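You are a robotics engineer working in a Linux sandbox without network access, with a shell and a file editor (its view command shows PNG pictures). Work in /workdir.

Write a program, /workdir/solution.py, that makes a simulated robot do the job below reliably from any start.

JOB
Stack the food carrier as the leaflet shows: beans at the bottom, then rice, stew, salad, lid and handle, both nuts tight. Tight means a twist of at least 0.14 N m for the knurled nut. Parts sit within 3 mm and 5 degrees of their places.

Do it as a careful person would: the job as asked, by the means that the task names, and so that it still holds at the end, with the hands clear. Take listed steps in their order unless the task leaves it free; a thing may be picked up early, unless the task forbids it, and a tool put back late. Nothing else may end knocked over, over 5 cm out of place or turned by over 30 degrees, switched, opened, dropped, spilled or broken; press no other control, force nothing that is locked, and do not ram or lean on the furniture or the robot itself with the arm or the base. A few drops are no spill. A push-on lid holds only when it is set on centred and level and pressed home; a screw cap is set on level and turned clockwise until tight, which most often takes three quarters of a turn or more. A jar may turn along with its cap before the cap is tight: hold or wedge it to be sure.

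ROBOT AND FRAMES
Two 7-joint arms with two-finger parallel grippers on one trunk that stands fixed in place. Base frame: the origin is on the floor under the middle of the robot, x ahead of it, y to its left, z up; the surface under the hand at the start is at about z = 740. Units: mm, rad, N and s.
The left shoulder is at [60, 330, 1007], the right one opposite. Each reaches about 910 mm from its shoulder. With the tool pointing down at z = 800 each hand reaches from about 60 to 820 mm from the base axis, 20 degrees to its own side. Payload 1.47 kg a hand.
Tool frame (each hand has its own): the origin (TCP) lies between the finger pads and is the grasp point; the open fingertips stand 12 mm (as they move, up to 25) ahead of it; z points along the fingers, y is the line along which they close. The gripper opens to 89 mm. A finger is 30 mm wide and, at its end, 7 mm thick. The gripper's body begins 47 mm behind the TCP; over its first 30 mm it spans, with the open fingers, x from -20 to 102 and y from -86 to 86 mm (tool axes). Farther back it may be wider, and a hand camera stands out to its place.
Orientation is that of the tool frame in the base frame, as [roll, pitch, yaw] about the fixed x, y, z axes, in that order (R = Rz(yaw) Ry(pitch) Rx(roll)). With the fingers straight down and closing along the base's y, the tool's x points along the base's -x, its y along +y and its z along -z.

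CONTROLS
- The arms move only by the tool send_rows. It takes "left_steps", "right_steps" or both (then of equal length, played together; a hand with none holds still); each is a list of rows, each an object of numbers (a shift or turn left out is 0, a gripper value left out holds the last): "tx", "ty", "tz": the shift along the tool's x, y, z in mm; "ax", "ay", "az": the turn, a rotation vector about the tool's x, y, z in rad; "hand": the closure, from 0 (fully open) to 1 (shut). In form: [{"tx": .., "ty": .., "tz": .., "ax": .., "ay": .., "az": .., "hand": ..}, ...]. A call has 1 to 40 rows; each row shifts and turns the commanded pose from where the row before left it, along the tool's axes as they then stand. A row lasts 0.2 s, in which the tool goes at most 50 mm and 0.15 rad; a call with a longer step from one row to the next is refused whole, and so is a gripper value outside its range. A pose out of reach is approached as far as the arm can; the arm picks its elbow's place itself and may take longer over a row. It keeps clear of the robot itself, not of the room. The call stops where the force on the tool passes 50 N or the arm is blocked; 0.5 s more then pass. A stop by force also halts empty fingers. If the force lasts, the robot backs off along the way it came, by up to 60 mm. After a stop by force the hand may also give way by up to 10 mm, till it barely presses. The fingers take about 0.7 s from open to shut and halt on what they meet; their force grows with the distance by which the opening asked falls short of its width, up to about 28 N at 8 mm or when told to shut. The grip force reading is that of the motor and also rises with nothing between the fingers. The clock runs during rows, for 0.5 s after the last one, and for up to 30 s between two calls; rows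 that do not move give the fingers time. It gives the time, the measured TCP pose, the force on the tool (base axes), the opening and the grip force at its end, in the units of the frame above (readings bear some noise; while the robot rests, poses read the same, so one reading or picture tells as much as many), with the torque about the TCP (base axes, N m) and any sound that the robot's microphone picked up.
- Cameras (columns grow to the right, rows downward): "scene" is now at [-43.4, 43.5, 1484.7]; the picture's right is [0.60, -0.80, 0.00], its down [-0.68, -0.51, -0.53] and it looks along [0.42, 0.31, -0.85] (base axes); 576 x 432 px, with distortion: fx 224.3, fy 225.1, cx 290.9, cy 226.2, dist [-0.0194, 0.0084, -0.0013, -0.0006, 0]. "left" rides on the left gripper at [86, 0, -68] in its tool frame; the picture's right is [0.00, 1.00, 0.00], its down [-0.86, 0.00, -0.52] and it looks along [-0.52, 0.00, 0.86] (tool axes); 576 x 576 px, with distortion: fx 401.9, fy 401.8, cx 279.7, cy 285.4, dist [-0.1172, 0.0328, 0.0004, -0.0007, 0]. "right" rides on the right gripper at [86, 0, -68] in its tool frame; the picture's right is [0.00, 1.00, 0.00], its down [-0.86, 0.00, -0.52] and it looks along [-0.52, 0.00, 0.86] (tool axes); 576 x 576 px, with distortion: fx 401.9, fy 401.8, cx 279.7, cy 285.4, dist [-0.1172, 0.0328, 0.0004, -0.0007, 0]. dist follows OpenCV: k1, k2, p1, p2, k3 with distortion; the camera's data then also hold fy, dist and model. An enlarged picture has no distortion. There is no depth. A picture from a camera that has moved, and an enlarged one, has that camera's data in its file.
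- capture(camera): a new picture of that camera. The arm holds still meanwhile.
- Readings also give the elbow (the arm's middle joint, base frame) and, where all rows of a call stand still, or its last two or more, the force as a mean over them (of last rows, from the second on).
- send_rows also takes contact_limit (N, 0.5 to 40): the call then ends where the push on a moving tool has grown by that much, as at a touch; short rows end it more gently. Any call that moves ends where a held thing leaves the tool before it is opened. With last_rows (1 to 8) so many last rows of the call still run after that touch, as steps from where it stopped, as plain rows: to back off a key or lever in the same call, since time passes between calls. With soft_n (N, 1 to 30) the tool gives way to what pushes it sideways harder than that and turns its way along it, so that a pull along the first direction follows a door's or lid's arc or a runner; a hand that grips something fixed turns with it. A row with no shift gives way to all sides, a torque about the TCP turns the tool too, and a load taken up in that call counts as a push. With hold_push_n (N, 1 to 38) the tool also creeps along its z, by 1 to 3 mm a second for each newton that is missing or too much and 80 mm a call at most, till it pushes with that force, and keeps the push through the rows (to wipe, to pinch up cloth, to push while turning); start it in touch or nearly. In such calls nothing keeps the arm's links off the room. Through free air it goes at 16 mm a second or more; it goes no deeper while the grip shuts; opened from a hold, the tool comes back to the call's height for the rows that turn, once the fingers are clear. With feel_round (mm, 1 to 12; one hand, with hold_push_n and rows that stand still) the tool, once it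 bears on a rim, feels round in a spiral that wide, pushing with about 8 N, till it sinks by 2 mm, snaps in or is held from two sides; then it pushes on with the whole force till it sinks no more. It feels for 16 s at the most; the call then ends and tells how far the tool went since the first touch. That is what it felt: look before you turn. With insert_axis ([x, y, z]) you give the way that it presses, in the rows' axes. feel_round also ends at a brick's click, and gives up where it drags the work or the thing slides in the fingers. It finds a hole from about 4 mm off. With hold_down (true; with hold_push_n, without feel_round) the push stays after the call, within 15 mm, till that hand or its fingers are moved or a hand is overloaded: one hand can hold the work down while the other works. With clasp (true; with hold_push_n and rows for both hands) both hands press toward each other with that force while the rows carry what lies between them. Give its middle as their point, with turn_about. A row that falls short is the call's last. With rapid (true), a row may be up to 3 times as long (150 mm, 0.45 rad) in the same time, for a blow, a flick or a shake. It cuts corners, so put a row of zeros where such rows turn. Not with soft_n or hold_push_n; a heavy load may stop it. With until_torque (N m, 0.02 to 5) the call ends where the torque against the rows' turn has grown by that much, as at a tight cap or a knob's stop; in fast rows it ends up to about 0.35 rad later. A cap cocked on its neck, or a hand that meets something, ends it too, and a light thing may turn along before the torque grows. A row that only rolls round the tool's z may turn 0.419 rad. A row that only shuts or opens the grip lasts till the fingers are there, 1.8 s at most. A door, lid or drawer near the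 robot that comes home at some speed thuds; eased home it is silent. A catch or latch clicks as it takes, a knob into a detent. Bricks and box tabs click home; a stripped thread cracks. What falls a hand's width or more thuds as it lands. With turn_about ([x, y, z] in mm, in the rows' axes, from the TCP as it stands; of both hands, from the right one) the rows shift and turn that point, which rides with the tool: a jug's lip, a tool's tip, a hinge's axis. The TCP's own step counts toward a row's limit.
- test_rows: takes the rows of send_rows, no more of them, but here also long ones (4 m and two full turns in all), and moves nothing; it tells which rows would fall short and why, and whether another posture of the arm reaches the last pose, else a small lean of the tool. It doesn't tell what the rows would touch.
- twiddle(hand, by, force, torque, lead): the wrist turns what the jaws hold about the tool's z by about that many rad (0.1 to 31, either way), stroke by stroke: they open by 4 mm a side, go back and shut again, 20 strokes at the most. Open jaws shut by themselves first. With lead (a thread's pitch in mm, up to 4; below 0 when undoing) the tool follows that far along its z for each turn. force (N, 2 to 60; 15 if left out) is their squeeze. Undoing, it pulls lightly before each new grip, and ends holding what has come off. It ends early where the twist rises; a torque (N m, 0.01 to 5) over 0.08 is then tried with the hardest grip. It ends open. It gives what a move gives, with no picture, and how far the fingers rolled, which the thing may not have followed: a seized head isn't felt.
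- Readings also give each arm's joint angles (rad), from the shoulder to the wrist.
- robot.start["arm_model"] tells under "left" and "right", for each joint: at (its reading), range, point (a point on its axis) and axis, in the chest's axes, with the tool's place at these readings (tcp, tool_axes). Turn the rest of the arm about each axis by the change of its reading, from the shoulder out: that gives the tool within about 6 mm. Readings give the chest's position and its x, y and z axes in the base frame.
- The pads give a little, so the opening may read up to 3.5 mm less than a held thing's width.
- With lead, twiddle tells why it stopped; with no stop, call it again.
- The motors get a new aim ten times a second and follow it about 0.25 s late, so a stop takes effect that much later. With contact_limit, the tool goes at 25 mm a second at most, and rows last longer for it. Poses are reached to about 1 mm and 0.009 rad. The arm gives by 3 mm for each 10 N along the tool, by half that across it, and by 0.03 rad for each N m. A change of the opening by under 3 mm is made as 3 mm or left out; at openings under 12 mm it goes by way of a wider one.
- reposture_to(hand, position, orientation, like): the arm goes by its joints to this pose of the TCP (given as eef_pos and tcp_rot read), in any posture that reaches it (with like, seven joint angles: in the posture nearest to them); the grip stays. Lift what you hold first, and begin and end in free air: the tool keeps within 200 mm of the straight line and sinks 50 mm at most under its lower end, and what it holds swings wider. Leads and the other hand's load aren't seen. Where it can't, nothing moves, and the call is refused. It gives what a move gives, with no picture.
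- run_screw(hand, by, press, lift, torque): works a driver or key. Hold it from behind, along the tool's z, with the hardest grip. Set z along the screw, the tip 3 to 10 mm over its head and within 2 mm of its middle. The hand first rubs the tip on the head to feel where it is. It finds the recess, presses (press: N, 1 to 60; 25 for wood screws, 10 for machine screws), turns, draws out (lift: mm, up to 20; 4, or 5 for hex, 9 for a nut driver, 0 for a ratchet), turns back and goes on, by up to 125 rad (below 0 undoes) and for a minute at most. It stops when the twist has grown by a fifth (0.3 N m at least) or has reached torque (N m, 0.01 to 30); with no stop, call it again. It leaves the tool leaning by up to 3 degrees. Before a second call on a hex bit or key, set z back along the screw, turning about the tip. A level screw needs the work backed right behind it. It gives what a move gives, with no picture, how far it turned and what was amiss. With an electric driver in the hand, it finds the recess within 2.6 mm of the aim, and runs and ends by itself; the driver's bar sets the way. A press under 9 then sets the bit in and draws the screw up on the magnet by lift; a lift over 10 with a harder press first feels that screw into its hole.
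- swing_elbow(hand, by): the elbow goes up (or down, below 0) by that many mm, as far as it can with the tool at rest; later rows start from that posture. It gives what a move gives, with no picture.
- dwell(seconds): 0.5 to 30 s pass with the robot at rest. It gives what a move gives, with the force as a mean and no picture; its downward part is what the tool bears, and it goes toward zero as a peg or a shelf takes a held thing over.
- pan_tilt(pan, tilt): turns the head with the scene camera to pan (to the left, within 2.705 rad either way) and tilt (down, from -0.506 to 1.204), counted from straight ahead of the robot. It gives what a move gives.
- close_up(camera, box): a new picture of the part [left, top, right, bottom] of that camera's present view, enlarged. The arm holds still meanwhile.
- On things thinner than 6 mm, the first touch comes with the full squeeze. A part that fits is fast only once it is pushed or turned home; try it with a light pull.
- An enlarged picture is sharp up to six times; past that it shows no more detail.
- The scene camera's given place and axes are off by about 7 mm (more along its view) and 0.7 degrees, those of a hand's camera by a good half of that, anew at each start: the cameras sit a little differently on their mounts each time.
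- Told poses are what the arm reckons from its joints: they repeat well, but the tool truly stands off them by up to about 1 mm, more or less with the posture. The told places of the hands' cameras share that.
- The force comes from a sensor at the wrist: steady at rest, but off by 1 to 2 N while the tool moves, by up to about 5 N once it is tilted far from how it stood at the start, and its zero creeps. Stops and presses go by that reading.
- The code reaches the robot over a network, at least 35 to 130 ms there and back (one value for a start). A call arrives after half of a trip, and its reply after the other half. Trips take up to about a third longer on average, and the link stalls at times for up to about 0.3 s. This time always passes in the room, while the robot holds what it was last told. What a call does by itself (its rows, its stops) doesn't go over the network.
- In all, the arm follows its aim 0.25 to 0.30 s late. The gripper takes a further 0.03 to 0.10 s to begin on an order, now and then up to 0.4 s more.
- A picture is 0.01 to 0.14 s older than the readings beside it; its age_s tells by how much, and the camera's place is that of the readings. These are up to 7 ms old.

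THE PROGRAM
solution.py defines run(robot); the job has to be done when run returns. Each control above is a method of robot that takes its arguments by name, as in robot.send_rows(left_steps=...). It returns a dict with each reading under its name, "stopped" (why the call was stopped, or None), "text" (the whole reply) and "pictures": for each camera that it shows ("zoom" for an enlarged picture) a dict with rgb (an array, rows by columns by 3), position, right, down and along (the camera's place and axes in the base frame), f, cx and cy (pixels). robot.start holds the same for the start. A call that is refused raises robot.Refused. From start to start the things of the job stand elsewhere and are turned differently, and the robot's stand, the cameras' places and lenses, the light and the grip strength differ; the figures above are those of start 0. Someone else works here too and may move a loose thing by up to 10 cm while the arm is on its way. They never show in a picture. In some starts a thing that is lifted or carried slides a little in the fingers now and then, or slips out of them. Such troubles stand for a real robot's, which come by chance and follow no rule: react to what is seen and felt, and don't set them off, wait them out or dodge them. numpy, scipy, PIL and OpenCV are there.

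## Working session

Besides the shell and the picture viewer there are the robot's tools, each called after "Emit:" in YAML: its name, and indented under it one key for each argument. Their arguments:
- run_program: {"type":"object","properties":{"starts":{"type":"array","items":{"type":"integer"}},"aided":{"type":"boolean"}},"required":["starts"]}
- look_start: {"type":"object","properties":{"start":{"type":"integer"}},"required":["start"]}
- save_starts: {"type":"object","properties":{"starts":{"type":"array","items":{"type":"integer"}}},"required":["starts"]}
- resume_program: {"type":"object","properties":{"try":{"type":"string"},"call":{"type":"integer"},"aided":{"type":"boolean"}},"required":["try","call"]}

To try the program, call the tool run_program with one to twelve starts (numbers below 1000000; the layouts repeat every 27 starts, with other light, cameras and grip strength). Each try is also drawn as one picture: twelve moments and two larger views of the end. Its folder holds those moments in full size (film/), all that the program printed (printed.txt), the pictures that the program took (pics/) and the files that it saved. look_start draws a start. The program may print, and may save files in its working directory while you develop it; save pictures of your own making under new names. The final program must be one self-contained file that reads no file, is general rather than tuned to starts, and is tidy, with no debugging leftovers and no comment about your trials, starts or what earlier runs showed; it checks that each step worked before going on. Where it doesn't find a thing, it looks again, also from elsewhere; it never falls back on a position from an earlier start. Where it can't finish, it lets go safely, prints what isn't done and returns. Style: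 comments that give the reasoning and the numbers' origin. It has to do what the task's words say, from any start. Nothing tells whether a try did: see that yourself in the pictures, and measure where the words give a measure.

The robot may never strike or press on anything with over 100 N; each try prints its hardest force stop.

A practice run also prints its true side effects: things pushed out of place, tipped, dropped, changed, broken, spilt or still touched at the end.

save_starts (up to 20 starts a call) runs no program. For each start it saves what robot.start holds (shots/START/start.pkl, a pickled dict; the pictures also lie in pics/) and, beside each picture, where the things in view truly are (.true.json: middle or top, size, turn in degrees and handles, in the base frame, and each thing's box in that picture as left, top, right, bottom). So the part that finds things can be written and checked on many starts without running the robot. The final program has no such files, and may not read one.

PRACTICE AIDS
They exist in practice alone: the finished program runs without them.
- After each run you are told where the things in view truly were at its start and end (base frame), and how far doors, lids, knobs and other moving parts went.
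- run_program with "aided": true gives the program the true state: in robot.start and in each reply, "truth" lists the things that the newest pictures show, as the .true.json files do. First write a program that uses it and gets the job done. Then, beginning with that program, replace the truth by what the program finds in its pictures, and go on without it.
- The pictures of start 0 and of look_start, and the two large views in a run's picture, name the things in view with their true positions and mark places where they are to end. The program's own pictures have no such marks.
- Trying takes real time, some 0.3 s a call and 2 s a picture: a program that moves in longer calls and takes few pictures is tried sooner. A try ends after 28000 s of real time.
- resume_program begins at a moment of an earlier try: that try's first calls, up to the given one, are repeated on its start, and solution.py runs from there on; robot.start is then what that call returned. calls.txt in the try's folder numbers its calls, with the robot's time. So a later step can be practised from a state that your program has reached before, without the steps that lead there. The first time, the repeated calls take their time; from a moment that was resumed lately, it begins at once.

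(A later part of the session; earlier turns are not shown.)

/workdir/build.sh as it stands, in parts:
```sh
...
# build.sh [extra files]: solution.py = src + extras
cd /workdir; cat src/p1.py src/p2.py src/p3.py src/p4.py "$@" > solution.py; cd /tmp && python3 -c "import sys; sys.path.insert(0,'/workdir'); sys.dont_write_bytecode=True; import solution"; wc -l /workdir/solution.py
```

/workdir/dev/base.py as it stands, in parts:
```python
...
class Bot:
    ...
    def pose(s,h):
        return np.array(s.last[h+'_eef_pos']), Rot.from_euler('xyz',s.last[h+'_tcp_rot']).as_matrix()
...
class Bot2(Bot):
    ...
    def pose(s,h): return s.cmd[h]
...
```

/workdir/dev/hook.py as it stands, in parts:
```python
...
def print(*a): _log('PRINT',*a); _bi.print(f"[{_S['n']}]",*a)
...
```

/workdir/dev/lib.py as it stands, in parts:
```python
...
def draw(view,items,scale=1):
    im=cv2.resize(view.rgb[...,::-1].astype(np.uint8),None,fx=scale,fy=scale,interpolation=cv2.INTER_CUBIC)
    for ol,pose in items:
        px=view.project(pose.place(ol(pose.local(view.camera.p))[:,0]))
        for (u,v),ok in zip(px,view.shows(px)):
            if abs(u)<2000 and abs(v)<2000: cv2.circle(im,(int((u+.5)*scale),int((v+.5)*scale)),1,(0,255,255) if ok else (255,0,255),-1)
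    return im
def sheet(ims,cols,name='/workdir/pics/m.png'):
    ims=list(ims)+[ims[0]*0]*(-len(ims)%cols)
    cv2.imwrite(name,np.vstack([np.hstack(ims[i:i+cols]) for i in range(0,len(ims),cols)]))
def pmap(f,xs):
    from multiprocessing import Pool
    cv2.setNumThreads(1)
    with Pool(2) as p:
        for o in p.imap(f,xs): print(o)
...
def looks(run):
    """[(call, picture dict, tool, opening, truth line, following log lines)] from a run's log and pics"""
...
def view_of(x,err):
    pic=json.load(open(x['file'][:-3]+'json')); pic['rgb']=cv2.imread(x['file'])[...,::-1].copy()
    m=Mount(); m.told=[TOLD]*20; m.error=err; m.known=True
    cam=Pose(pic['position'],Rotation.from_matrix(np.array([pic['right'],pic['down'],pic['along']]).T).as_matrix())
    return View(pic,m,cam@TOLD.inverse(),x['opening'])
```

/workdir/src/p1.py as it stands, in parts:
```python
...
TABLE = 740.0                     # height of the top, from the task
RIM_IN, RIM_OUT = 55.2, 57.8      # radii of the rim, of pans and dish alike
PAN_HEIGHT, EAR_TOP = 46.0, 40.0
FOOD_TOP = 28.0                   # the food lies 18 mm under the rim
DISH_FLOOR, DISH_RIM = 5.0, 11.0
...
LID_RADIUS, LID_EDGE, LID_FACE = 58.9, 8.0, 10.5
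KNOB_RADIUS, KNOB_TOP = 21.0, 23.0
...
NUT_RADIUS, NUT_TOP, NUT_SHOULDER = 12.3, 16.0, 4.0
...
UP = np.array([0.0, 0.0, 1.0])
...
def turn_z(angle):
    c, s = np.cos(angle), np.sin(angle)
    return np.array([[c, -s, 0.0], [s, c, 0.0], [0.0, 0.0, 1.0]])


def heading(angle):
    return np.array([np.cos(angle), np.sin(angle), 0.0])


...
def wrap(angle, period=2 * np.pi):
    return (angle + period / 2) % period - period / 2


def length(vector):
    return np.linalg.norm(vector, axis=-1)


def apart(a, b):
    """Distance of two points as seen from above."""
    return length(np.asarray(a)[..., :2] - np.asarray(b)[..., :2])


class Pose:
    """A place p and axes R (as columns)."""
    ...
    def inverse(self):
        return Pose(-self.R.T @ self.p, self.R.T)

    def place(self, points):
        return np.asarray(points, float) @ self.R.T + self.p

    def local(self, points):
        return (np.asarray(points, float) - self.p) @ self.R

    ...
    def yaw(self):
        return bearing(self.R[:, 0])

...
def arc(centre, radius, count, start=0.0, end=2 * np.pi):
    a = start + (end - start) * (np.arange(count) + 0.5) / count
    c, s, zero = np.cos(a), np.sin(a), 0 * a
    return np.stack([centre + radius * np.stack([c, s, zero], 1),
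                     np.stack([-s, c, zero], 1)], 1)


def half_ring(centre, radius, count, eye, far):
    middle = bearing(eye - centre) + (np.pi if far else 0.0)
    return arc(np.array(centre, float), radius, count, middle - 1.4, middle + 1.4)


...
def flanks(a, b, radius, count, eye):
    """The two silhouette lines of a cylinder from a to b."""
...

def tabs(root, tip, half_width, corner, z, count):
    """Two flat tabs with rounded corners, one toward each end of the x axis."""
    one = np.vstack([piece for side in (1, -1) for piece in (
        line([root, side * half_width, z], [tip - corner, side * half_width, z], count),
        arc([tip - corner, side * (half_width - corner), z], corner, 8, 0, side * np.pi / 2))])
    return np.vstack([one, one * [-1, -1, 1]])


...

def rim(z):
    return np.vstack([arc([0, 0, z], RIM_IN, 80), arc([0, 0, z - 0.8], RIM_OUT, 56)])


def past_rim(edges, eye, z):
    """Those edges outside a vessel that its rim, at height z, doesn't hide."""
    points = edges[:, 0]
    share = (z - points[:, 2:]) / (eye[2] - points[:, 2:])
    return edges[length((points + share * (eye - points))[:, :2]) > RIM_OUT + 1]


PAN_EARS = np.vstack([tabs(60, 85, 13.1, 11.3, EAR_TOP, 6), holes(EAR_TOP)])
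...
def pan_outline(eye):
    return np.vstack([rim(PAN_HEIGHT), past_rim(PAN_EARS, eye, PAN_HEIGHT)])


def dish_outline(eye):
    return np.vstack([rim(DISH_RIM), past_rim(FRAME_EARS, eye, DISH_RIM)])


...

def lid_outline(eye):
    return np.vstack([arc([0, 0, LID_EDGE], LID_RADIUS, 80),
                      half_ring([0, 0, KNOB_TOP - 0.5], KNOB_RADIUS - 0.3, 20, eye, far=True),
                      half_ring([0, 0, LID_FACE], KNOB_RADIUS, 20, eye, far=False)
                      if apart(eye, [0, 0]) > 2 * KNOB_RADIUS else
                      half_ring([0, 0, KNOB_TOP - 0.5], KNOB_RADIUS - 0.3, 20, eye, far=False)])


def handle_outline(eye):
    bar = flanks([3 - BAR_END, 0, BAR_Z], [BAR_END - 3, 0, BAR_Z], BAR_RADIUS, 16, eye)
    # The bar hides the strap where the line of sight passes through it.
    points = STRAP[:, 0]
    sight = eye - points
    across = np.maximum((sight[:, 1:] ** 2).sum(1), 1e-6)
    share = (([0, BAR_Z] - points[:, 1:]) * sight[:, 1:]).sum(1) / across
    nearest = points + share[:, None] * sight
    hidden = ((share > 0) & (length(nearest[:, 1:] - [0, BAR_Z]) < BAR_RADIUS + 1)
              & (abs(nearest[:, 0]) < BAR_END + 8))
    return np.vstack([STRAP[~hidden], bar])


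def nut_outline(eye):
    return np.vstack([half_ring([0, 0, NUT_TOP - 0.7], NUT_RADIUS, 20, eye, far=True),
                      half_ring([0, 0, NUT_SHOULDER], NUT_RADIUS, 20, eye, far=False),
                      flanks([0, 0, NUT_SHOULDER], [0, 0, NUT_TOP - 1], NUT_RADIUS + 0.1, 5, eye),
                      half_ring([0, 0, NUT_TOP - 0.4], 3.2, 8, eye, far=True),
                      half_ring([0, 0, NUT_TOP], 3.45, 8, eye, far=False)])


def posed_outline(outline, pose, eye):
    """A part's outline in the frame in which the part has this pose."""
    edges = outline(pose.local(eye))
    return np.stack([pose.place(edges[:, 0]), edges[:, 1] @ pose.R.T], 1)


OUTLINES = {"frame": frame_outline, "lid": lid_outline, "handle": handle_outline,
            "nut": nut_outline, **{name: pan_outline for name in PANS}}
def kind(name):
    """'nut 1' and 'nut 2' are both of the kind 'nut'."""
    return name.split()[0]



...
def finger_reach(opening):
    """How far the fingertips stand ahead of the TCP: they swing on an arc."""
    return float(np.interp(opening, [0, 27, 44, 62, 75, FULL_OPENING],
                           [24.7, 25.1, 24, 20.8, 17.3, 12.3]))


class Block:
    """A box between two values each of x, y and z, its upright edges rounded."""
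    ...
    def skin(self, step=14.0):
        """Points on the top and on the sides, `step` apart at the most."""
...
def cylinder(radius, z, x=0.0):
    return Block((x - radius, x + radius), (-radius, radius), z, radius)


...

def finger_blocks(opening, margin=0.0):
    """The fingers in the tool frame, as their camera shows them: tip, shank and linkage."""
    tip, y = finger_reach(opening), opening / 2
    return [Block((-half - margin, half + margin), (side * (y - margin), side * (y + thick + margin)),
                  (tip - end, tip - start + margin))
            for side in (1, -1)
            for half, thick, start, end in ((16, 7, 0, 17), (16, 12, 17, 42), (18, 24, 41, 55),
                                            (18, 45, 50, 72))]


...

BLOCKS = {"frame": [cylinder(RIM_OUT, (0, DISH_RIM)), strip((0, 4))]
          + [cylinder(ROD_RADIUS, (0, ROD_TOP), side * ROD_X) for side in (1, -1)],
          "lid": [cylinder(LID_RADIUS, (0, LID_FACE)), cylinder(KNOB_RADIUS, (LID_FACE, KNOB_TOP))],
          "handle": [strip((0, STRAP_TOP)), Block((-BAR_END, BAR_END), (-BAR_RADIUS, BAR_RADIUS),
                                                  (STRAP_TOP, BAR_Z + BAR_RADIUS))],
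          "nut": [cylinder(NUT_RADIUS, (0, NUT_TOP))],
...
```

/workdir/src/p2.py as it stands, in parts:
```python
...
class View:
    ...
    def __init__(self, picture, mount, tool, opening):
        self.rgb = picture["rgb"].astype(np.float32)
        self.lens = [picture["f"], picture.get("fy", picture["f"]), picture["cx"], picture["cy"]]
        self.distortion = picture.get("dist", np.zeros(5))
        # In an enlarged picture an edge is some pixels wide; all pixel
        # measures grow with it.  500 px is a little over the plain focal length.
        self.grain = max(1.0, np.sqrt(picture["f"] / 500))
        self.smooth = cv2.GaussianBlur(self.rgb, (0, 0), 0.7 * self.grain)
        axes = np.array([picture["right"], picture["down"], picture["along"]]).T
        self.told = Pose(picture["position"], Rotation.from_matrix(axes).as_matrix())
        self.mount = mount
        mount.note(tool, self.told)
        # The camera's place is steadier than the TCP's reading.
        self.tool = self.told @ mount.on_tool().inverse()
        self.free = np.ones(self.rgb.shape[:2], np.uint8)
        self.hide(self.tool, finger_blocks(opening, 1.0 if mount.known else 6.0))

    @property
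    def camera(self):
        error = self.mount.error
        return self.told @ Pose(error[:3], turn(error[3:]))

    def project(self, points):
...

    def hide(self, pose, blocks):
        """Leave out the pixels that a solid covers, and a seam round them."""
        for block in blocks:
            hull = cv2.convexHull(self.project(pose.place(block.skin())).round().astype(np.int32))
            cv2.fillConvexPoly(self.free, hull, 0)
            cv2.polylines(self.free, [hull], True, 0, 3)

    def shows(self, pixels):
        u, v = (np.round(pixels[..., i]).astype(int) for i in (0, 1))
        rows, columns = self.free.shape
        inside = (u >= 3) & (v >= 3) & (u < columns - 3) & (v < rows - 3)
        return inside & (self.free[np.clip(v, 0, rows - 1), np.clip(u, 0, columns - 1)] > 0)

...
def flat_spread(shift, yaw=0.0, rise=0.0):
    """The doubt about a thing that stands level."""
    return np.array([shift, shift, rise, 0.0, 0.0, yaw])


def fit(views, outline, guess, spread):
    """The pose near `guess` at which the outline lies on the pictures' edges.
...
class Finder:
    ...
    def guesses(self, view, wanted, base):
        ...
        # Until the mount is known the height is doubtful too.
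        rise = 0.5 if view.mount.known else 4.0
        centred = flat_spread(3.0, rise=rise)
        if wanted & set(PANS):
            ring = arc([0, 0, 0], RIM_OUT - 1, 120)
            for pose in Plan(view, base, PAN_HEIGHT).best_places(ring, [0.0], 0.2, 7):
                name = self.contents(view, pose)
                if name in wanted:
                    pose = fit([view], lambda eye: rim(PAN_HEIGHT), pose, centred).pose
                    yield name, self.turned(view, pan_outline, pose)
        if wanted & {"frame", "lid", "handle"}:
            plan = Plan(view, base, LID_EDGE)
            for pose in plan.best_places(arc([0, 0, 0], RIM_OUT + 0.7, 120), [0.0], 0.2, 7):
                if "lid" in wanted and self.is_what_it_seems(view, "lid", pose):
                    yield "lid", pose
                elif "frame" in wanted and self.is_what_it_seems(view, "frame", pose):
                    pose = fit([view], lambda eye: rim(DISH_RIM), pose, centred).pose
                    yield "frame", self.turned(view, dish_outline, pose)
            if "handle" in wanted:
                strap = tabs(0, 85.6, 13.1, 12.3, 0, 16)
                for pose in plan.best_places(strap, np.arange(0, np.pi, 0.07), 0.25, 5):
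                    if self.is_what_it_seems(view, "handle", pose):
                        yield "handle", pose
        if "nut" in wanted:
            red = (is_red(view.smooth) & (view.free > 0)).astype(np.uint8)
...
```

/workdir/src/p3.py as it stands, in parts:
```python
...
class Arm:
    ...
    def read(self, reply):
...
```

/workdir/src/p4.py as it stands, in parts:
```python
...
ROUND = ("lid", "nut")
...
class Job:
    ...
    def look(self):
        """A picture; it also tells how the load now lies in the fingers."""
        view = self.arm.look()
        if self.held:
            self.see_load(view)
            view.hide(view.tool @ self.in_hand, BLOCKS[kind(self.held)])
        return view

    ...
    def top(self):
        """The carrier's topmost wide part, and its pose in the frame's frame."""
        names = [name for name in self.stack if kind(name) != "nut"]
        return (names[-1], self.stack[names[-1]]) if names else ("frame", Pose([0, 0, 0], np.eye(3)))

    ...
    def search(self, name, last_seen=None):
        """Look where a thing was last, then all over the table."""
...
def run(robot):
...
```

View /workdir/pics/m.png

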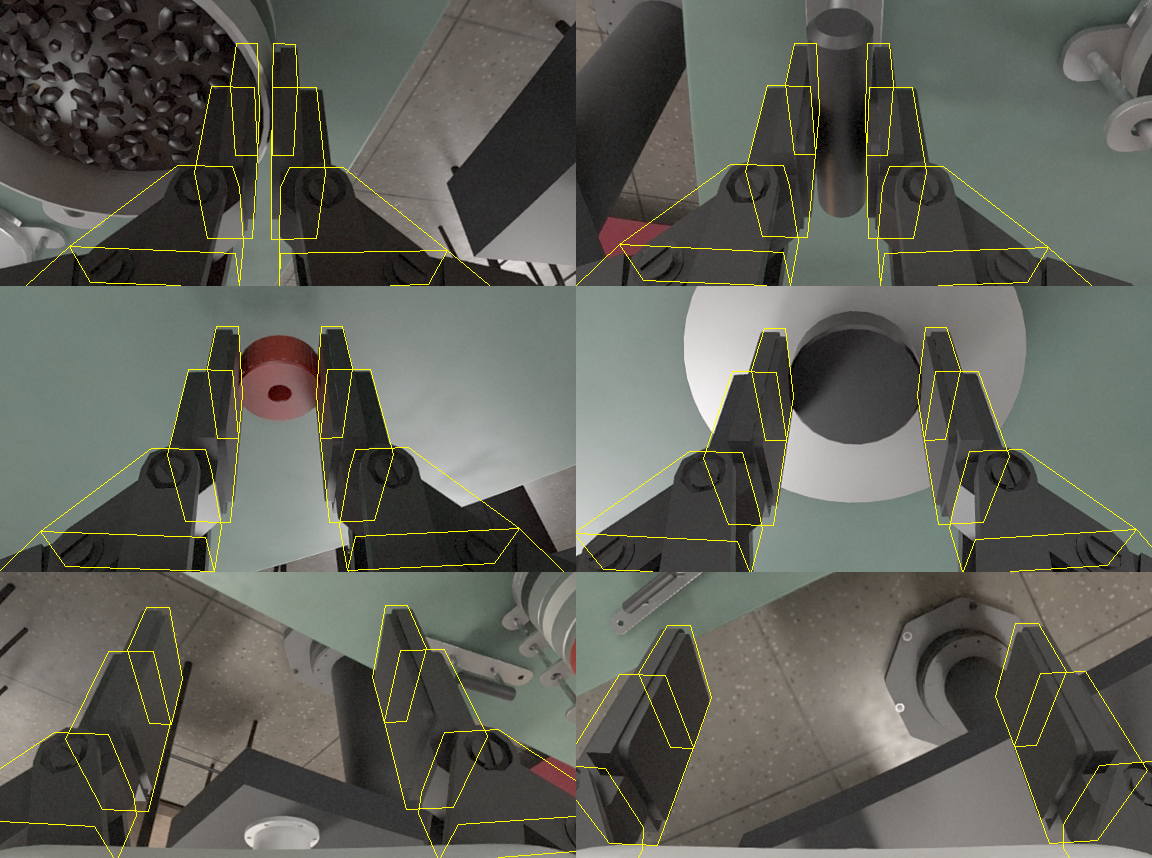

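```bash
cd /workdir && python3 - <<'E'
import re
p=open('src/p1.py').read()
a=p.index('def finger_blocks'); b=p.index('BLOCKS = {')
p=p[:a]+'''def finger_shapes(opening, margin):
    """The fingers as their camera shows them: tip, shank, joint and two links.

    Each is the hull of two cuts across the tool's z, and each cut is given by
    its half width in x, its span in y and its z.
    """
    tip, y = finger_reach(opening), opening / 2
    shapes = [[(14.5, y, y + 6.5, tip), (14.5, y, y + 6.5, tip - 18)],
              [(14, y, y + 11.5, tip - 18), (14, y, y + 11.5, tip - 44)],
              [(12, y + 4, y + 16, tip - 41), (12, y + 2, y + 18, tip - 50)],
              [(8, y + 2, y + 17, tip - 45), (6, y + 2, y + 35, tip - 61)],
              [(6, y + 2, y + 35, tip - 61), (6, 8, 75, -80)]]
    return [np.array([[end * (half + margin), side * span, z + margin]
                      for half, inner, outer, z in cuts for end in (1, -1)
                      for span in (inner - margin, outer + margin)])
            for cuts in shapes for side in (1, -1)]


def hand_blocks(opening):
    """Fingers, body, camera and wrist, in the tool frame: all that might knock."""
    tip, y = finger_reach(opening), opening / 2
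    fingers = [Block((-16, 16), (side * y, side * (y + thick)), (tip - end, tip - start))
               for side in (1, -1)
               for thick, start, end in ((7, 0, 17), (12, 17, 42), (24, 41, 55), (45, 50, 72))]
    return fingers + [Block((-40, 40), (-62, 62), (-150, -55), 20),
                      Block((20, 103), (-17, 17), (-110, -50)), cylinder(55, (-300, -150))]


'''+p[b:]
a=p.index('def lid_outline'); b=p.index('def handle_outline')
p=p[:a]+'''def lid_outline(eye):
    return np.vstack([arc([0, 0, LID_EDGE], LID_RADIUS, 80),
                      drum(KNOB_RADIUS - 0.1, LID_FACE, KNOB_TOP - 0.4, 44, eye)])


'''+p[b:]
a=p.index('def nut_outline'); b=p.index('def posed_outline')
p=p[:a]+'''def nut_outline(eye):
    return np.vstack([drum(NUT_RADIUS, NUT_SHOULDER, NUT_TOP - 0.7, 44, eye),
                      half_ring([0, 0, NUT_TOP - 0.4], 3.2, 8, eye, far=True),
                      half_ring([0, 0, NUT_TOP], 3.45, 8, eye, far=False)])


'''+p[b:]
p=p.replace('''def tabs(root''','''def drum(radius, bottom, top, count, eye):
    """The silhouette of an upright cylinder: its foot wherever its side shows, else its top."""
    ring = arc([0, 0, top], radius, count)
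    ring[ring[:, 0, :2] @ eye[:2] > radius ** 2, 0, 2] = bottom
    if apart(eye, [0, 0]) < 0.3 * (eye[2] - top):
        return ring
    return np.vstack([ring, flanks([0, 0, bottom], [0, 0, top], radius, 4, eye)])


def tabs(root''')
open('src/p1.py','w').write(p)
p=open('src/p2.py').read()
p=p.replace('''        self.hide(self.tool, finger_blocks(opening, 1.0 if mount.known else 6.0))
''','''        self.free[-26:] = 0                       # the gripper's body shows there
        self.hide(self.tool, finger_shapes(opening, 0.3 if mount.known else 6.0))
''')
p=p.replace('''    def hide(self, pose, blocks):
        """Leave out the pixels that a solid covers, and a seam round them."""
        for block in blocks:
            hull = cv2.convexHull(self.project(pose.place(block.skin())).round().astype(np.int32))''','''    def hide(self, pose, shapes):
        """Leave out the pixels that these convex shapes cover, and a seam round them."""
        for points in shapes:
            hull = cv2.convexHull(self.project(pose.place(points)).round().astype(np.int32))''')
open('src/p2.py','w').write(p)
p=open('src/p4.py').read()
p=p.replace("view.hide(view.tool @ self.in_hand, BLOCKS[kind(self.held)])","view.hide(view.tool @ self.in_hand, [block.skin() for block in BLOCKS[kind(self.held)]])")
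open('src/p4.py','w').write(p)
E
cat > dev/t6.py <<'E'
exec(open('/workdir/dev/lib.py').read())
def held(run):
    X,err=looks(run); out=[]
    for x in X:
        l=[l for l in x['lines'] if 'fit see_load' in l]; t=[l for l in x['lines'] if 'truth' in l]
        if not l or not t: continue
        m=re.search(r'see_load (\w+) q([\d.]+) s[\d.]+ at \[(.*?)\] yaw([-\d.]+)',l[-1]); n=m[1]; P=np.array(m[3].split(),float)
        T=[np.array(re.findall(r'-?\d+',s),float) for s in re.findall(n+r'\((.*?)\)',t[0])]
        if not T: continue
        T=min(T,key=lambda t:length(t[:2]-P[:2])); out.append((x,err,n,Pose(P,turn_z(np.radians(float(m[4])))),T))
    return out
def one(run):
    s=''
    for x,err,n,g,T in held(run):
        if n not in sys.argv[1].split(','): continue
        v=view_of(x,err); r=fit([v],OUTLINES[n],g,np.array([2,2,2,.03,.03,.02*(n not in ROUND)]))
        h={'lid':11.5,'handle':24,'nut':8}.get(n,23); c=r.pose.place([0,0,h]); ih=v.tool.inverse()@r.pose
        half=np.array({'lid':[59,59,11.5],'handle':[85,13,24],'nut':[12.5,12.5,8]}.get(n,[85,58,23])); foot=c[2]-abs(r.pose.R[2])@half
        s+=f"{run[4:]} {x['call']} {n} q{r.quality:.2f} s{r.seen:.2f} dxy{(c[:2]-T[:2]).round(1)} dfoot {foot-T[2]:.1f} tilt {np.degrees(r.pose.tilt):.1f}/{T[4]:.0f} dyaw {np.degrees(wrap(r.pose.yaw-np.radians(T[3]),np.pi)):.1f} inhand {ih.p.round(1)} z{np.degrees(ih.R[:2,2]).round(1)}\n"
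    return s
if __name__=='__main__': pmap(one,sys.argv[2:])
E
python3 dev/t6.py beans,rice,stew 011_start24 011_start0 | head -40
```

```text
start24 24 beans q0.80 s0.60 dxy[-1.2  0.4] dfoot -1.1 tilt 1.3/1 dyaw 0.1 inhand [  0.8 -54.4  55. ] z[-0.1 -1.3]
start24 26 beans q0.76 s0.59 dxy[-1.1 -0.4] dfoot 0.3 tilt 0.7/1 dyaw 0.5 inhand [  0.1 -54.2  55.1] z[ 0.6 -1.8]
start24 28 beans q0.72 s0.59 dxy[-1.3 -0.3] dfoot -0.2 tilt 1.0/1 dyaw -0.4 inhand [  0.2 -54.2  55. ] z[ 0.5 -1.7]
start24 30 beans q0.70 s0.60 dxy[-1.  -0.7] dfoot 1.0 tilt 0.7/1 dyaw -0.3 inhand [  0.8 -54.4  54.6] z[ 0.2 -1.5]
start24 32 beans q0.73 s0.59 dxy[-0.9 -1.1] dfoot 0.4 tilt 0.7/1 dyaw -0.3 inhand [  0.6 -54.2  54.7] z[ 0.3 -1.7]
start24 34 beans q0.73 s0.60 dxy[-0.2 -0.9] dfoot -0.5 tilt 1.2/1 dyaw 0.2 inhand [  1.1 -54.4  55. ] z[-0.2 -1.5]
start24 36 beans q0.71 s0.59 dxy[-0.8 -0.1] dfoot 1.0 tilt 0.5/1 dyaw -0.4 inhand [  0.7 -54.2  54.7] z[ 0.3 -1.7]
start24 55 rice q0.73 s0.64 dxy[-0.1 -0. ] dfoot -0.6 tilt 1.1/1 dyaw -0.3 inhand [ 1.1 55.1 55.5] z[-0.1  0.7]
start24 57 rice q0.73 s0.64 dxy[-1.3 -0.7] dfoot 0.3 tilt 0.9/1 dyaw 0.6 inhand [ 0.8 54.7 56. ] z[0.1 1.3]
start24 59 rice q0.73 s0.64 dxy[-0.3 -0. ] dfoot -0.5 tilt 1.3/1 dyaw -0.2 inhand [ 1.1 54.8 55.7] z[-0.1  1.1]
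start24 61 rice q0.79 s0.64 dxy[-0.9 -0.2] dfoot -0.4 tilt 0.8/0 dyaw -0.2 inhand [ 0.9 54.7 56. ] z[0.  1.4]
start24 63 rice q0.74 s0.63 dxy[-0.5 -0.5] dfoot 1.0 tilt 0.5/1 dyaw 0.2 inhand [ 0.5 54.6 55.5] z[0.5 1.4]
start24 65 rice q0.77 s0.64 dxy[-0.4 -1.2] dfoot 0.1 tilt 0.5/1 dyaw -0.1 inhand [ 0.9 54.6 56. ] z[0.  1.4]
start24 67 rice q0.72 s0.64 dxy[-0.8 -0.8] dfoot 1.3 tilt 0.8/1 dyaw -0.2 inhand [ 0.5 55.  55.4] z[0.5 1. ]
start24 86 stew q0.79 s0.64 dxy[-0.7 -0.7] dfoot -0.8 tilt 1.2/1 dyaw 0.6 inhand [ 1.  54.9 55.6] z[-0.2  1. ]
start24 88 stew q0.74 s0.64 dxy[-0.9  0.4] dfoot 0.7 tilt 1.0/0 dyaw -0.4 inhand [ 1.8 54.8 55.2] z[-0.7  1. ]
start24 90 stew q0.75 s0.64 dxy[-0.8 -0.2] dfoot -0.4 tilt 0.9/1 dyaw -0.3 inhand [ 1.3 54.7 55.7] z[-0.4  1.2]
start24 92 stew q0.74 s0.64 dxy[-0.9 -0.5] dfoot 0.3 tilt 1.3/1 dyaw -0.3 inhand [ 1.1 54.6 55.8] z[-0.3  1.4]
start24 94 stew q0.73 s0.64 dxy[-1.1 -0.4] dfoot 0.5 tilt 0.9/1 dyaw 0.2 inhand [ 0.9 54.4 56. ] z[-0.1  1.7]
start24 96 stew q0.71 s0.64 dxy[-0.4 -0.7] dfoot 0.9 tilt 0.7/1 dyaw -0.4 inhand [ 0.7 54.4 55.7] z[0.2 1.7]
start24 98 stew q0.68 s0.64 dxy[-1.5 -1.1] dfoot 1.3 tilt 0.7/1 dyaw -0.4 inhand [ 0.7 54.4 55.7] z[0.2 1.6]
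start24 105 stew q0.59 s0.64 dxy[-1.2 -0.9] dfoot 3.6 tilt 2.7/4 dyaw -0.8 inhand [ 1.5 53.7 54.9] z[-1.7  1.9]
start24 107 stew q0.59 s0.64 dxy[-2.9 -1.5] dfoot 5.5 tilt 2.7/4 dyaw -1.2 inhand [ 1.2 51.7 53.9] z[-1.2  3.2]
start24 109 stew q0.67 s0.65 dxy[-0.8 -1. ] dfoot 0.9 tilt 1.3/2 dyaw -0.6 inhand [ 2.5 54.3 55.5] z[-2.7  1.6]
start24 113 stew q0.65 s0.65 dxy[-1.8 -0.8] dfoot 5.4 tilt 0.3/3 dyaw -1.0 inhand [ 1.  53.3 54.3] z[-0.9  2.1]
start24 115 stew q0.67 s0.64 dxy[-3.  -1.6] dfoot 4.6 tilt 0.8/2 dyaw -1.4 inhand [ 0.9 52.2 53.8] z[-0.7  2.8]
start24 117 stew q0.60 s0.65 dxy[-2.7 -1.3] dfoot 3.6 tilt 0.6/2 dyaw -1.3 inhand [ 0.7 52.6 53.9] z[-0.5  2.5]
start24 121 stew q0.62 s0.65 dxy[-2.4 -0.9] dfoot 3.8 tilt 0.7/2 dyaw -1.2 inhand [ 0.6 52.8 53.9] z[-0.1  2.5]
start24 123 stew q0.65 s0.63 dxy[-0.9 -1.3] dfoot 2.7 tilt 0.7/2 dyaw -0.5 inhand [ 1.3 54.  55.1] z[-1.1  1.8]
start24 125 stew q0.70 s0.64 dxy[-0.7 -0.6] dfoot 1.0 tilt 2.1/3 dyaw -0.2 inhand [ 2.1 54.4 55.6] z[-1.9  1.5]
start24 127 stew q0.60 s0.65 dxy[-2.7 -1. ] dfoot 4.9 tilt 0.3/2 dyaw -1.2 inhand [ 0.4 52.8 54. ] z[0.1 2.5]
start24 129 stew q0.71 s0.63 dxy[-0.8 -1.1] dfoot 1.1 tilt 1.8/2 dyaw 0.2 inhand [ 1.7 54.7 55.4] z[-1.5  1.2]
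start24 131 stew q0.64 s0.63 dxy[-2.7 -1.1] dfoot 6.1 tilt 0.0/3 dyaw -1.4 inhand [ 0.3 52.4 54. ] z[0.1 2.8]
start24 136 stew q0.67 s0.63 dxy[-3.1 -0.9] dfoot 4.4 tilt 0.7/2 dyaw -1.4 inhand [-0.1 52.3 53.9] z[0.8 2.9]
start24 138 stew q0.63 s0.64 dxy[-1.8 -1.5] dfoot 3.0 tilt 0.5/2 dyaw -0.7 inhand [ 0.7 53.5 54.9] z[-0.1  2.2]
start24 140 stew q0.67 s0.63 dxy[-2.7 -1.4] dfoot 4.8 tilt 0.5/2 dyaw -1.3 inhand [-0.2 52.6 53.9] z[1.  2.7]
start24 142 stew q0.67 s0.63 dxy[-1.3 -0.9] dfoot 2.5 tilt 1.4/2 dyaw -0.5 inhand [ 1.  54.2 55.3] z[-0.4  1.6]
start24 144 stew q0.64 s0.62 dxy[-2.8 -1.1] dfoot 5.9 tilt 0.2/3 dyaw -1.3 inhand [-0.2 52.7 53.9] z[1.1 2.6]
start24 146 stew q0.66 s0.62 dxy[-2.8 -1. ] dfoot 5.9 tilt 0.2/3 dyaw -1.4 inhand [-0.3 52.5 53.9] z[1.1 2.7]
start24 153 stew q0.70 s0.63 dxy[-1.3 -0.7] dfoot 2.2 tilt 1.2/2 dyaw -0.3 inhand [ 0.7 54.2 55.6] z[-0.   1.8]
```

```bash
cd /workdir && cat > dev/t7.py <<'E'
exec(open('/workdir/dev/t6.py').read().split("if __name__")[0])
run,call=sys.argv[1],int(sys.argv[2])
for x,err,n,g,T in held(run):
    if x['call']!=call: continue
    v=view_of(x,err); r=fit([v],OUTLINES[n],g,np.array([2,2,2,.03,.03,.02*(n not in ROUND)])); print(r.quality)
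    v.rgb=np.clip((v.rgb/255)**0.7*255,0,255)
    im=draw(v,[(OUTLINES[n],r.pose)],4)
    a,b,c,d=map(int,sys.argv[3:7]); cv2.imwrite('/workdir/pics/m.png',im[b*4:d*4,a*4:c*4])
E
python3 dev/t7.py 011_start24 94 250 170 576 540
```

```text
0.7333333333333333
```

View /workdir/pics/m.png

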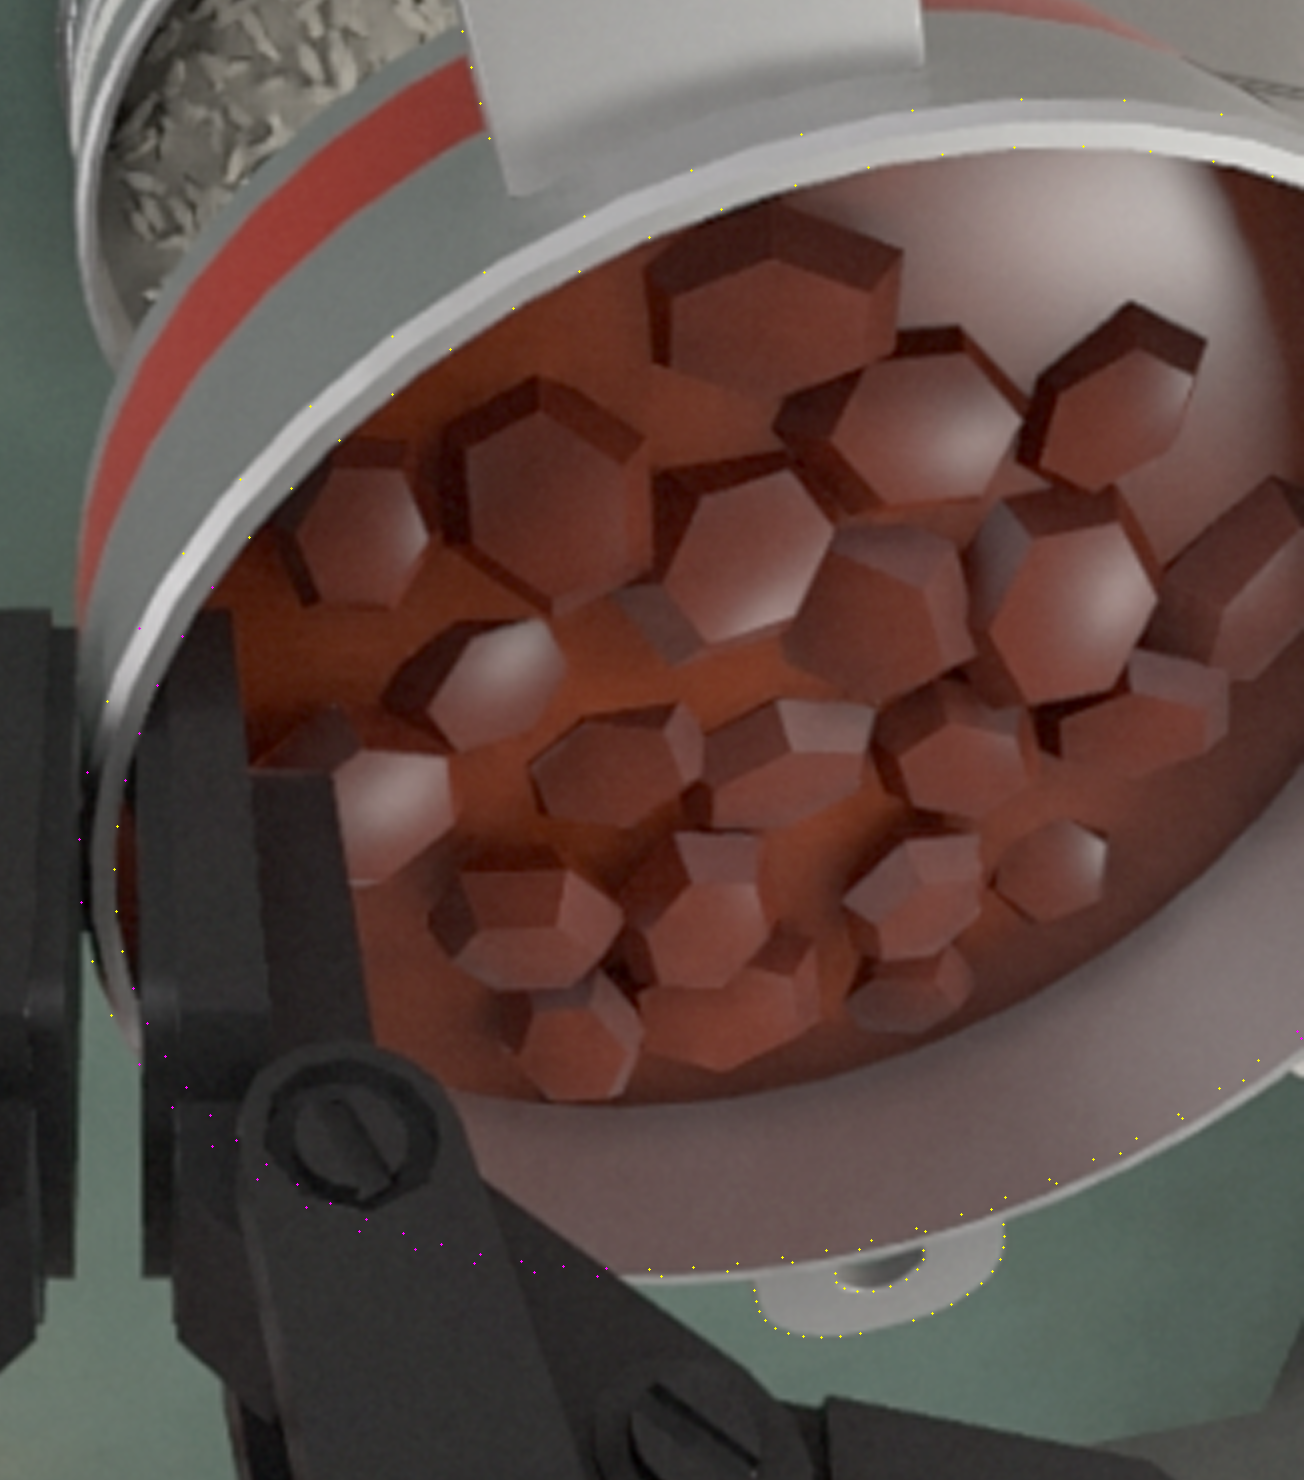

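```bash
cd /workdir && cat > dev/t8.py <<'E'
exec(open('/workdir/dev/lib.py').read())
def picks(run):
    X,err=looks(run)
    for x in X:
        for l in x['lines']:
            m=re.search(r'fit pick (beans|rice|stew|salad) q([\d.]+) s[\d.]+ at \[(.*?)\] yaw([-\d.]+)',l)
            if m: yield view_of(x,err),Pose(np.array(m[3].split(),float),turn_z(np.radians(float(m[4]))))
rs=np.arange(53,61,.05); zs=np.arange(41,50,.05); acc={}
for run in sorted(glob.glob('/workdir/runs/011_*')):
  for v,g in picks(os.path.basename(run)):
    r=fit([v],lambda e:past_rim(PAN_EARS,e,46),g,flat_spread(1,.01,1.0)); P=r.pose; e=P.local(v.camera.p)
    print(run[-7:],r.quality.__round__(2),r.seen.__round__(2),(P.p-g.p).round(1),P.p[2].round(1),e.round())
    G=cv2.GaussianBlur(v.rgb,(0,0),.6); mag=np.sqrt((cv2.Sobel(G,-1,1,0)**2+cv2.Sobel(G,-1,0,1)**2).sum(2))/8; mag=mag/(mag+8)
    for a in np.arange(0,2*np.pi,.02):
        d=heading(a); el=np.degrees(np.arctan2(e@d-56.5,e[2]-46)); k=int(np.digitize(el,[-38,-25,-10,5]))
        pts=rs[None,:,None]*d+zs[:,None,None]*UP; px=v.project(P.place(pts)).astype(np.float32)
        if not v.shows(px[::20,::20]).all(): continue
        A=acc.setdefault(k,[0,0]); A[0]=A[0]+cv2.remap(mag,px[...,0],px[...,1],cv2.INTER_LINEAR); A[1]+=1
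ims=[]
for k in sorted(acc):
    M=acc[k][0]/acc[k][1]; M=cv2.resize(((M-M.min())/np.ptp(M)*255).astype(np.uint8)[::-1],None,fx=1.6,fy=1.6); M=cv2.cvtColor(M,cv2.COLOR_GRAY2BGR)
    for r_ in range(54,61):
        for z in range(42,50): cv2.circle(M,(int((r_-53)*32),int((50-z)*32)),2 if (r_ in(56,58) and z==46) else 1,(0,0,255),-1)
    ims.append(M); print(k,acc[k][1])
sheet(ims,5)
E
python3 dev/t8.py
```

```text
_start0 0.95 1.0 [-0.1  0.1 -1.1] 739.7 [-98.  26. 164.]
start13 1.0 0.98 [ 0.1  0.2 -1.3] 739.3 [-98.  29. 166.]
start13 1.0 0.94 [ 0.1  0.2 -1.3] 739.2 [-97.  29. 166.]
start13 1.0 1.0 [ 0.1 -0.3 -1.3] 739.6 [ 96.  26. 166.]
start13 1.0 1.0 [ 0.  -0.3 -1.4] 739.3 [ 96.  27. 166.]
start13 1.0 0.96 [ 0.1  0.2 -1.3] 739.5 [-97.  29. 166.]
start14 1.0 1.0 [-0.   0.2 -1.3] 739.5 [-95.  26. 164.]
start14 1.0 1.0 [ 0.  -0.3 -1.3] 740.0 [ 96.  30. 163.]
start14 1.0 0.96 [-0.  -0.3 -1.2] 739.9 [ 97.  29. 163.]
start14 0.98 1.0 [ 0.1  0.2 -1.3] 739.5 [-95.  26. 163.]
_start2 1.0 1.0 [ 0.1  0.2 -1.3] 739.7 [-104.   30.  166.]
_start2 1.0 1.0 [-0.1 -0.1 -1.2] 740.0 [101.  23. 164.]
_start2 0.99 1.0 [-0.1 -0.1 -1.4] 739.7 [102.  22. 164.]
_start2 1.0 1.0 [ 0.   0.2 -1.3] 739.5 [-104.   29.  165.]
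start24 1.0 0.96 [ 0.1  0.2 -1.3] 739.3 [-100.   28.  169.]
start24 1.0 1.0 [-0.  -0.2 -1.3] 739.7 [ 99.  25. 169.]
start24 1.0 1.0 [-0.2 -0.1 -1.3] 739.5 [ 99.  24. 168.]
_start8 0.96 1.0 [ 0.   0.1 -1.3] 739.2 [-102.   26.  165.]
_start8 0.95 1.0 [-0.1 -0.2 -1.1] 740.1 [100.  26. 163.]
_start8 0.93 1.0 [-0.1 -0.1 -1.1] 740.2 [101.  27. 164.]
_start8 1.0 1.0 [-0.1  0.2 -1.4] 739.1 [-101.   26.  165.]
0 1460
1 104
2 394
3 667
4 1810
```

View /workdir/pics/m.png

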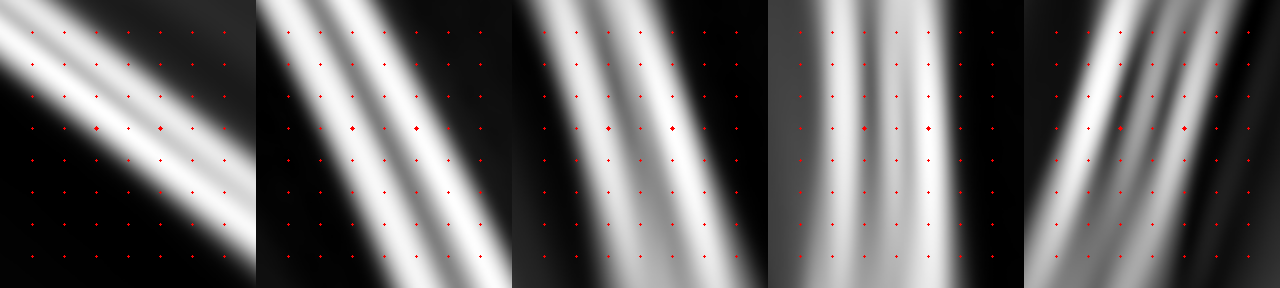

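```bash
cd /workdir && python3 - <<'E'
p=open('src/p1.py').read()
p=p.replace("RIM_IN, RIM_OUT = 55.2, 57.8      # radii of the rim, of pans and dish alike","RIM_IN, RIM_OUT = 55.35, 58.0     # radii of the rim, of pans and dish alike")
p=p.replace("PAN_HEIGHT, EAR_TOP = 46.0, 40.0","PAN_HEIGHT, EAR_TOP = 46.0, 39.2")
p=p.replace('''def rim(z):
    return np.vstack([arc([0, 0, z], RIM_IN, 80), arc([0, 0, z - 0.8], RIM_OUT, 56)])
''','''def rim(z, eye):
    # Outside, the rim is chamfered by 1 mm; a flat line of sight passes over that.
    outer, top = arc([0, 0, z - 1], RIM_OUT, 64), arc([0, 0, z], RIM_OUT - 1.05, 64)
    flat = RIM_OUT - outer[:, 0, :2] @ eye[:2] / RIM_OUT > eye[2] - z
    outer[flat] = top[flat]
    return np.vstack([arc([0, 0, z], RIM_IN, 80), outer])
''').replace("rim(PAN_HEIGHT), past","rim(PAN_HEIGHT, eye), past").replace("rim(DISH_RIM), past","rim(DISH_RIM, eye), past")
open('src/p1.py','w').write(p)
p=open('src/p2.py').read()
p=p.replace("rim(PAN_HEIGHT), pose","rim(PAN_HEIGHT, eye), pose").replace("rim(DISH_RIM), pose","rim(DISH_RIM, eye), pose")
open('src/p2.py','w').write(p)
E
python3 dev/t6.py beans,rice,stew 011_start24 | cut -c9- | head -34;  python3 dev/t6.py beans 011_start0 | cut -c8-
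```

```text
24 beans q0.91 s0.59 dxy[-0.9  0.4] dfoot 0.0 tilt 0.9/1 dyaw 0.1 inhand [  0.8 -54.9  54.5] z[-0. -1.]
26 beans q0.89 s0.60 dxy[-0.7 -0.4] dfoot 0.6 tilt 0.8/1 dyaw 0.3 inhand [  0.6 -54.7  54.9] z[ 0.1 -1.3]
28 beans q0.88 s0.59 dxy[-1.  -0.3] dfoot -0.2 tilt 0.9/1 dyaw -0.5 inhand [  0.5 -54.6  55. ] z[ 0.1 -1.5]
30 beans q0.88 s0.59 dxy[-0.8 -0.6] dfoot 0.5 tilt 1.0/1 dyaw -0.3 inhand [  0.9 -54.7  54.6] z[-0.  -1.3]
32 beans q0.86 s0.59 dxy[-0.6 -1. ] dfoot 0.0 tilt 1.0/1 dyaw -0.3 inhand [  0.9 -54.6  54.6] z[-0.1 -1.4]
34 beans q0.82 s0.59 dxy[-0.2 -0.6] dfoot 0.0 tilt 1.0/1 dyaw 0.2 inhand [  0.8 -54.5  54.7] z[-0.  -1.5]
36 beans q0.84 s0.59 dxy[-0.5 -0.1] dfoot 0.3 tilt 1.0/1 dyaw -0.4 inhand [  0.9 -54.6  54.6] z[-0.1 -1.4]
55 rice q0.97 s0.62 dxy[ 0.  -0.2] dfoot 0.4 tilt 0.8/1 dyaw -0.2 inhand [ 0.8 55.4 55.1] z[0.1 0.5]
57 rice q0.90 s0.63 dxy[-1.  -0.8] dfoot 0.9 tilt 0.8/1 dyaw 0.6 inhand [ 0.7 55.1 55.5] z[0.1 0.9]
59 rice q0.87 s0.62 dxy[-0.1 -0.2] dfoot 0.6 tilt 1.0/1 dyaw -0.3 inhand [ 1.  55.2 55.3] z[-0.1  0.8]
61 rice q0.93 s0.62 dxy[-0.6 -0.3] dfoot 0.6 tilt 0.6/0 dyaw -0.2 inhand [ 0.9 55.1 55.4] z[0.  0.9]
63 rice q0.93 s0.62 dxy[-0.1 -0.4] dfoot 0.2 tilt 1.1/1 dyaw 0.3 inhand [ 0.8 55.1 55.4] z[0.1 1. ]
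65 rice q0.92 s0.62 dxy[-0.1 -1.3] dfoot 0.6 tilt 0.6/1 dyaw -0.2 inhand [ 0.8 55.  55.4] z[0.1 1. ]
67 rice q0.92 s0.62 dxy[-0.7 -0.7] dfoot 0.5 tilt 1.2/1 dyaw -0.2 inhand [ 0.8 55.1 55.4] z[0.1 0.9]
86 stew q0.91 s0.62 dxy[-0.5 -1. ] dfoot 0.5 tilt 0.7/1 dyaw 0.6 inhand [ 1.  55.4 55.1] z[-0.2  0.5]
88 stew q0.88 s0.63 dxy[-0.8 -0.2] dfoot 1.1 tilt 0.5/0 dyaw -0.4 inhand [ 0.9 55.1 55.4] z[-0.2  1. ]
90 stew q0.87 s0.63 dxy[-0.6 -0.3] dfoot 0.6 tilt 0.7/1 dyaw -0.4 inhand [ 1.1 55.1 55.3] z[-0.3  1. ]
92 stew q0.95 s0.63 dxy[-0.7 -0.8] dfoot 0.9 tilt 1.2/1 dyaw -0.3 inhand [ 0.9 55.  55.4] z[-0.1  1.1]
94 stew q0.94 s0.63 dxy[-0.7 -0.5] dfoot 0.8 tilt 1.2/1 dyaw 0.2 inhand [ 0.9 55.  55.4] z[-0.1  1.1]
96 stew q0.94 s0.63 dxy[ 0.  -0.7] dfoot 0.3 tilt 1.3/1 dyaw -0.3 inhand [ 0.9 55.  55.4] z[-0.1  1.1]
98 stew q0.94 s0.63 dxy[-1.1 -1. ] dfoot 0.7 tilt 1.2/1 dyaw -0.3 inhand [ 0.9 55.  55.4] z[-0.1  1.1]
105 stew q0.62 s0.61 dxy[-1.1 -1.5] dfoot 8.3 tilt 1.3/4 dyaw -1.0 inhand [ 0.4 54.3 52.5] z[-0.2  1.1]
107 stew q0.85 s0.62 dxy[-0.3 -1.2] dfoot 0.9 tilt 4.2/4 dyaw 0.2 inhand [ 2.7 54.9 55.5] z[-3.   1.2]
109 stew q0.90 s0.63 dxy[-0.2 -1. ] dfoot 0.3 tilt 2.0/2 dyaw -0.4 inhand [ 2.7 55.1 55.2] z[-3.   0.8]
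113 stew q0.93 s0.63 dxy[-0.3 -0.4] dfoot 1.2 tilt 2.3/3 dyaw -0.2 inhand [ 2.4 55.2 55.3] z[-2.6  0.8]
115 stew q0.89 s0.63 dxy[-0.7 -1. ] dfoot 0.5 tilt 2.2/2 dyaw -0.2 inhand [ 2.8 55.2 55.1] z[-2.8  0.8]
117 stew q0.92 s0.63 dxy[-0.6 -0.7] dfoot 0.2 tilt 2.3/2 dyaw -0.2 inhand [ 2.5 55.2 55.1] z[-2.5  0.7]
121 stew q0.86 s0.63 dxy[-0.6 -0.3] dfoot 0.5 tilt 2.0/2 dyaw -0.2 inhand [ 2.3 55.1 55.1] z[-2.2  0.8]
123 stew q0.84 s0.62 dxy[-0.1 -1. ] dfoot 0.4 tilt 2.0/2 dyaw -0.2 inhand [ 2.1 55.  55.4] z[-2.  1.]
125 stew q0.91 s0.62 dxy[-0.4 -0.8] dfoot 1.4 tilt 2.2/3 dyaw -0.3 inhand [ 1.9 54.8 55.3] z[-1.7  1.3]
127 stew q0.87 s0.62 dxy[-1.  -0.5] dfoot 0.9 tilt 2.0/2 dyaw -0.3 inhand [ 2.  54.8 55.4] z[-1.8  1.2]
129 stew q0.89 s0.62 dxy[-0.5 -1. ] dfoot 0.4 tilt 2.3/2 dyaw 0.2 inhand [ 2.1 55.1 55.2] z[-1.9  0.9]
131 stew q0.92 s0.62 dxy[-0.6 -0.5] dfoot 0.6 tilt 2.7/3 dyaw -0.3 inhand [ 2.  55.  55.3] z[-1.9  0.9]
136 stew q0.86 s0.62 dxy[-1.  -0.5] dfoot 0.9 tilt 1.9/2 dyaw -0.3 inhand [ 1.5 55.  55.4] z[-1.1  1. ]
24 beans q0.88 s0.60 dxy[0.2 1.2] dfoot -0.3 tilt 1.1/1 dyaw 0.1 inhand [  0.6 -54.9  55.3] z[ 0.  -1.1]
26 beans q0.90 s0.63 dxy[-0.8  0.2] dfoot 0.3 tilt 1.7/1 dyaw 0.0 inhand [  1.2 -53.8  61.4] z[ 0.  -2.6]
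28 beans q0.23 s0.60 dxy[13.8  2.9] dfoot 68.9 tilt 0.9/26 dyaw -5.7 inhand [  6.6 -53.8  51.6] z[ 1.9 -1.1]
```

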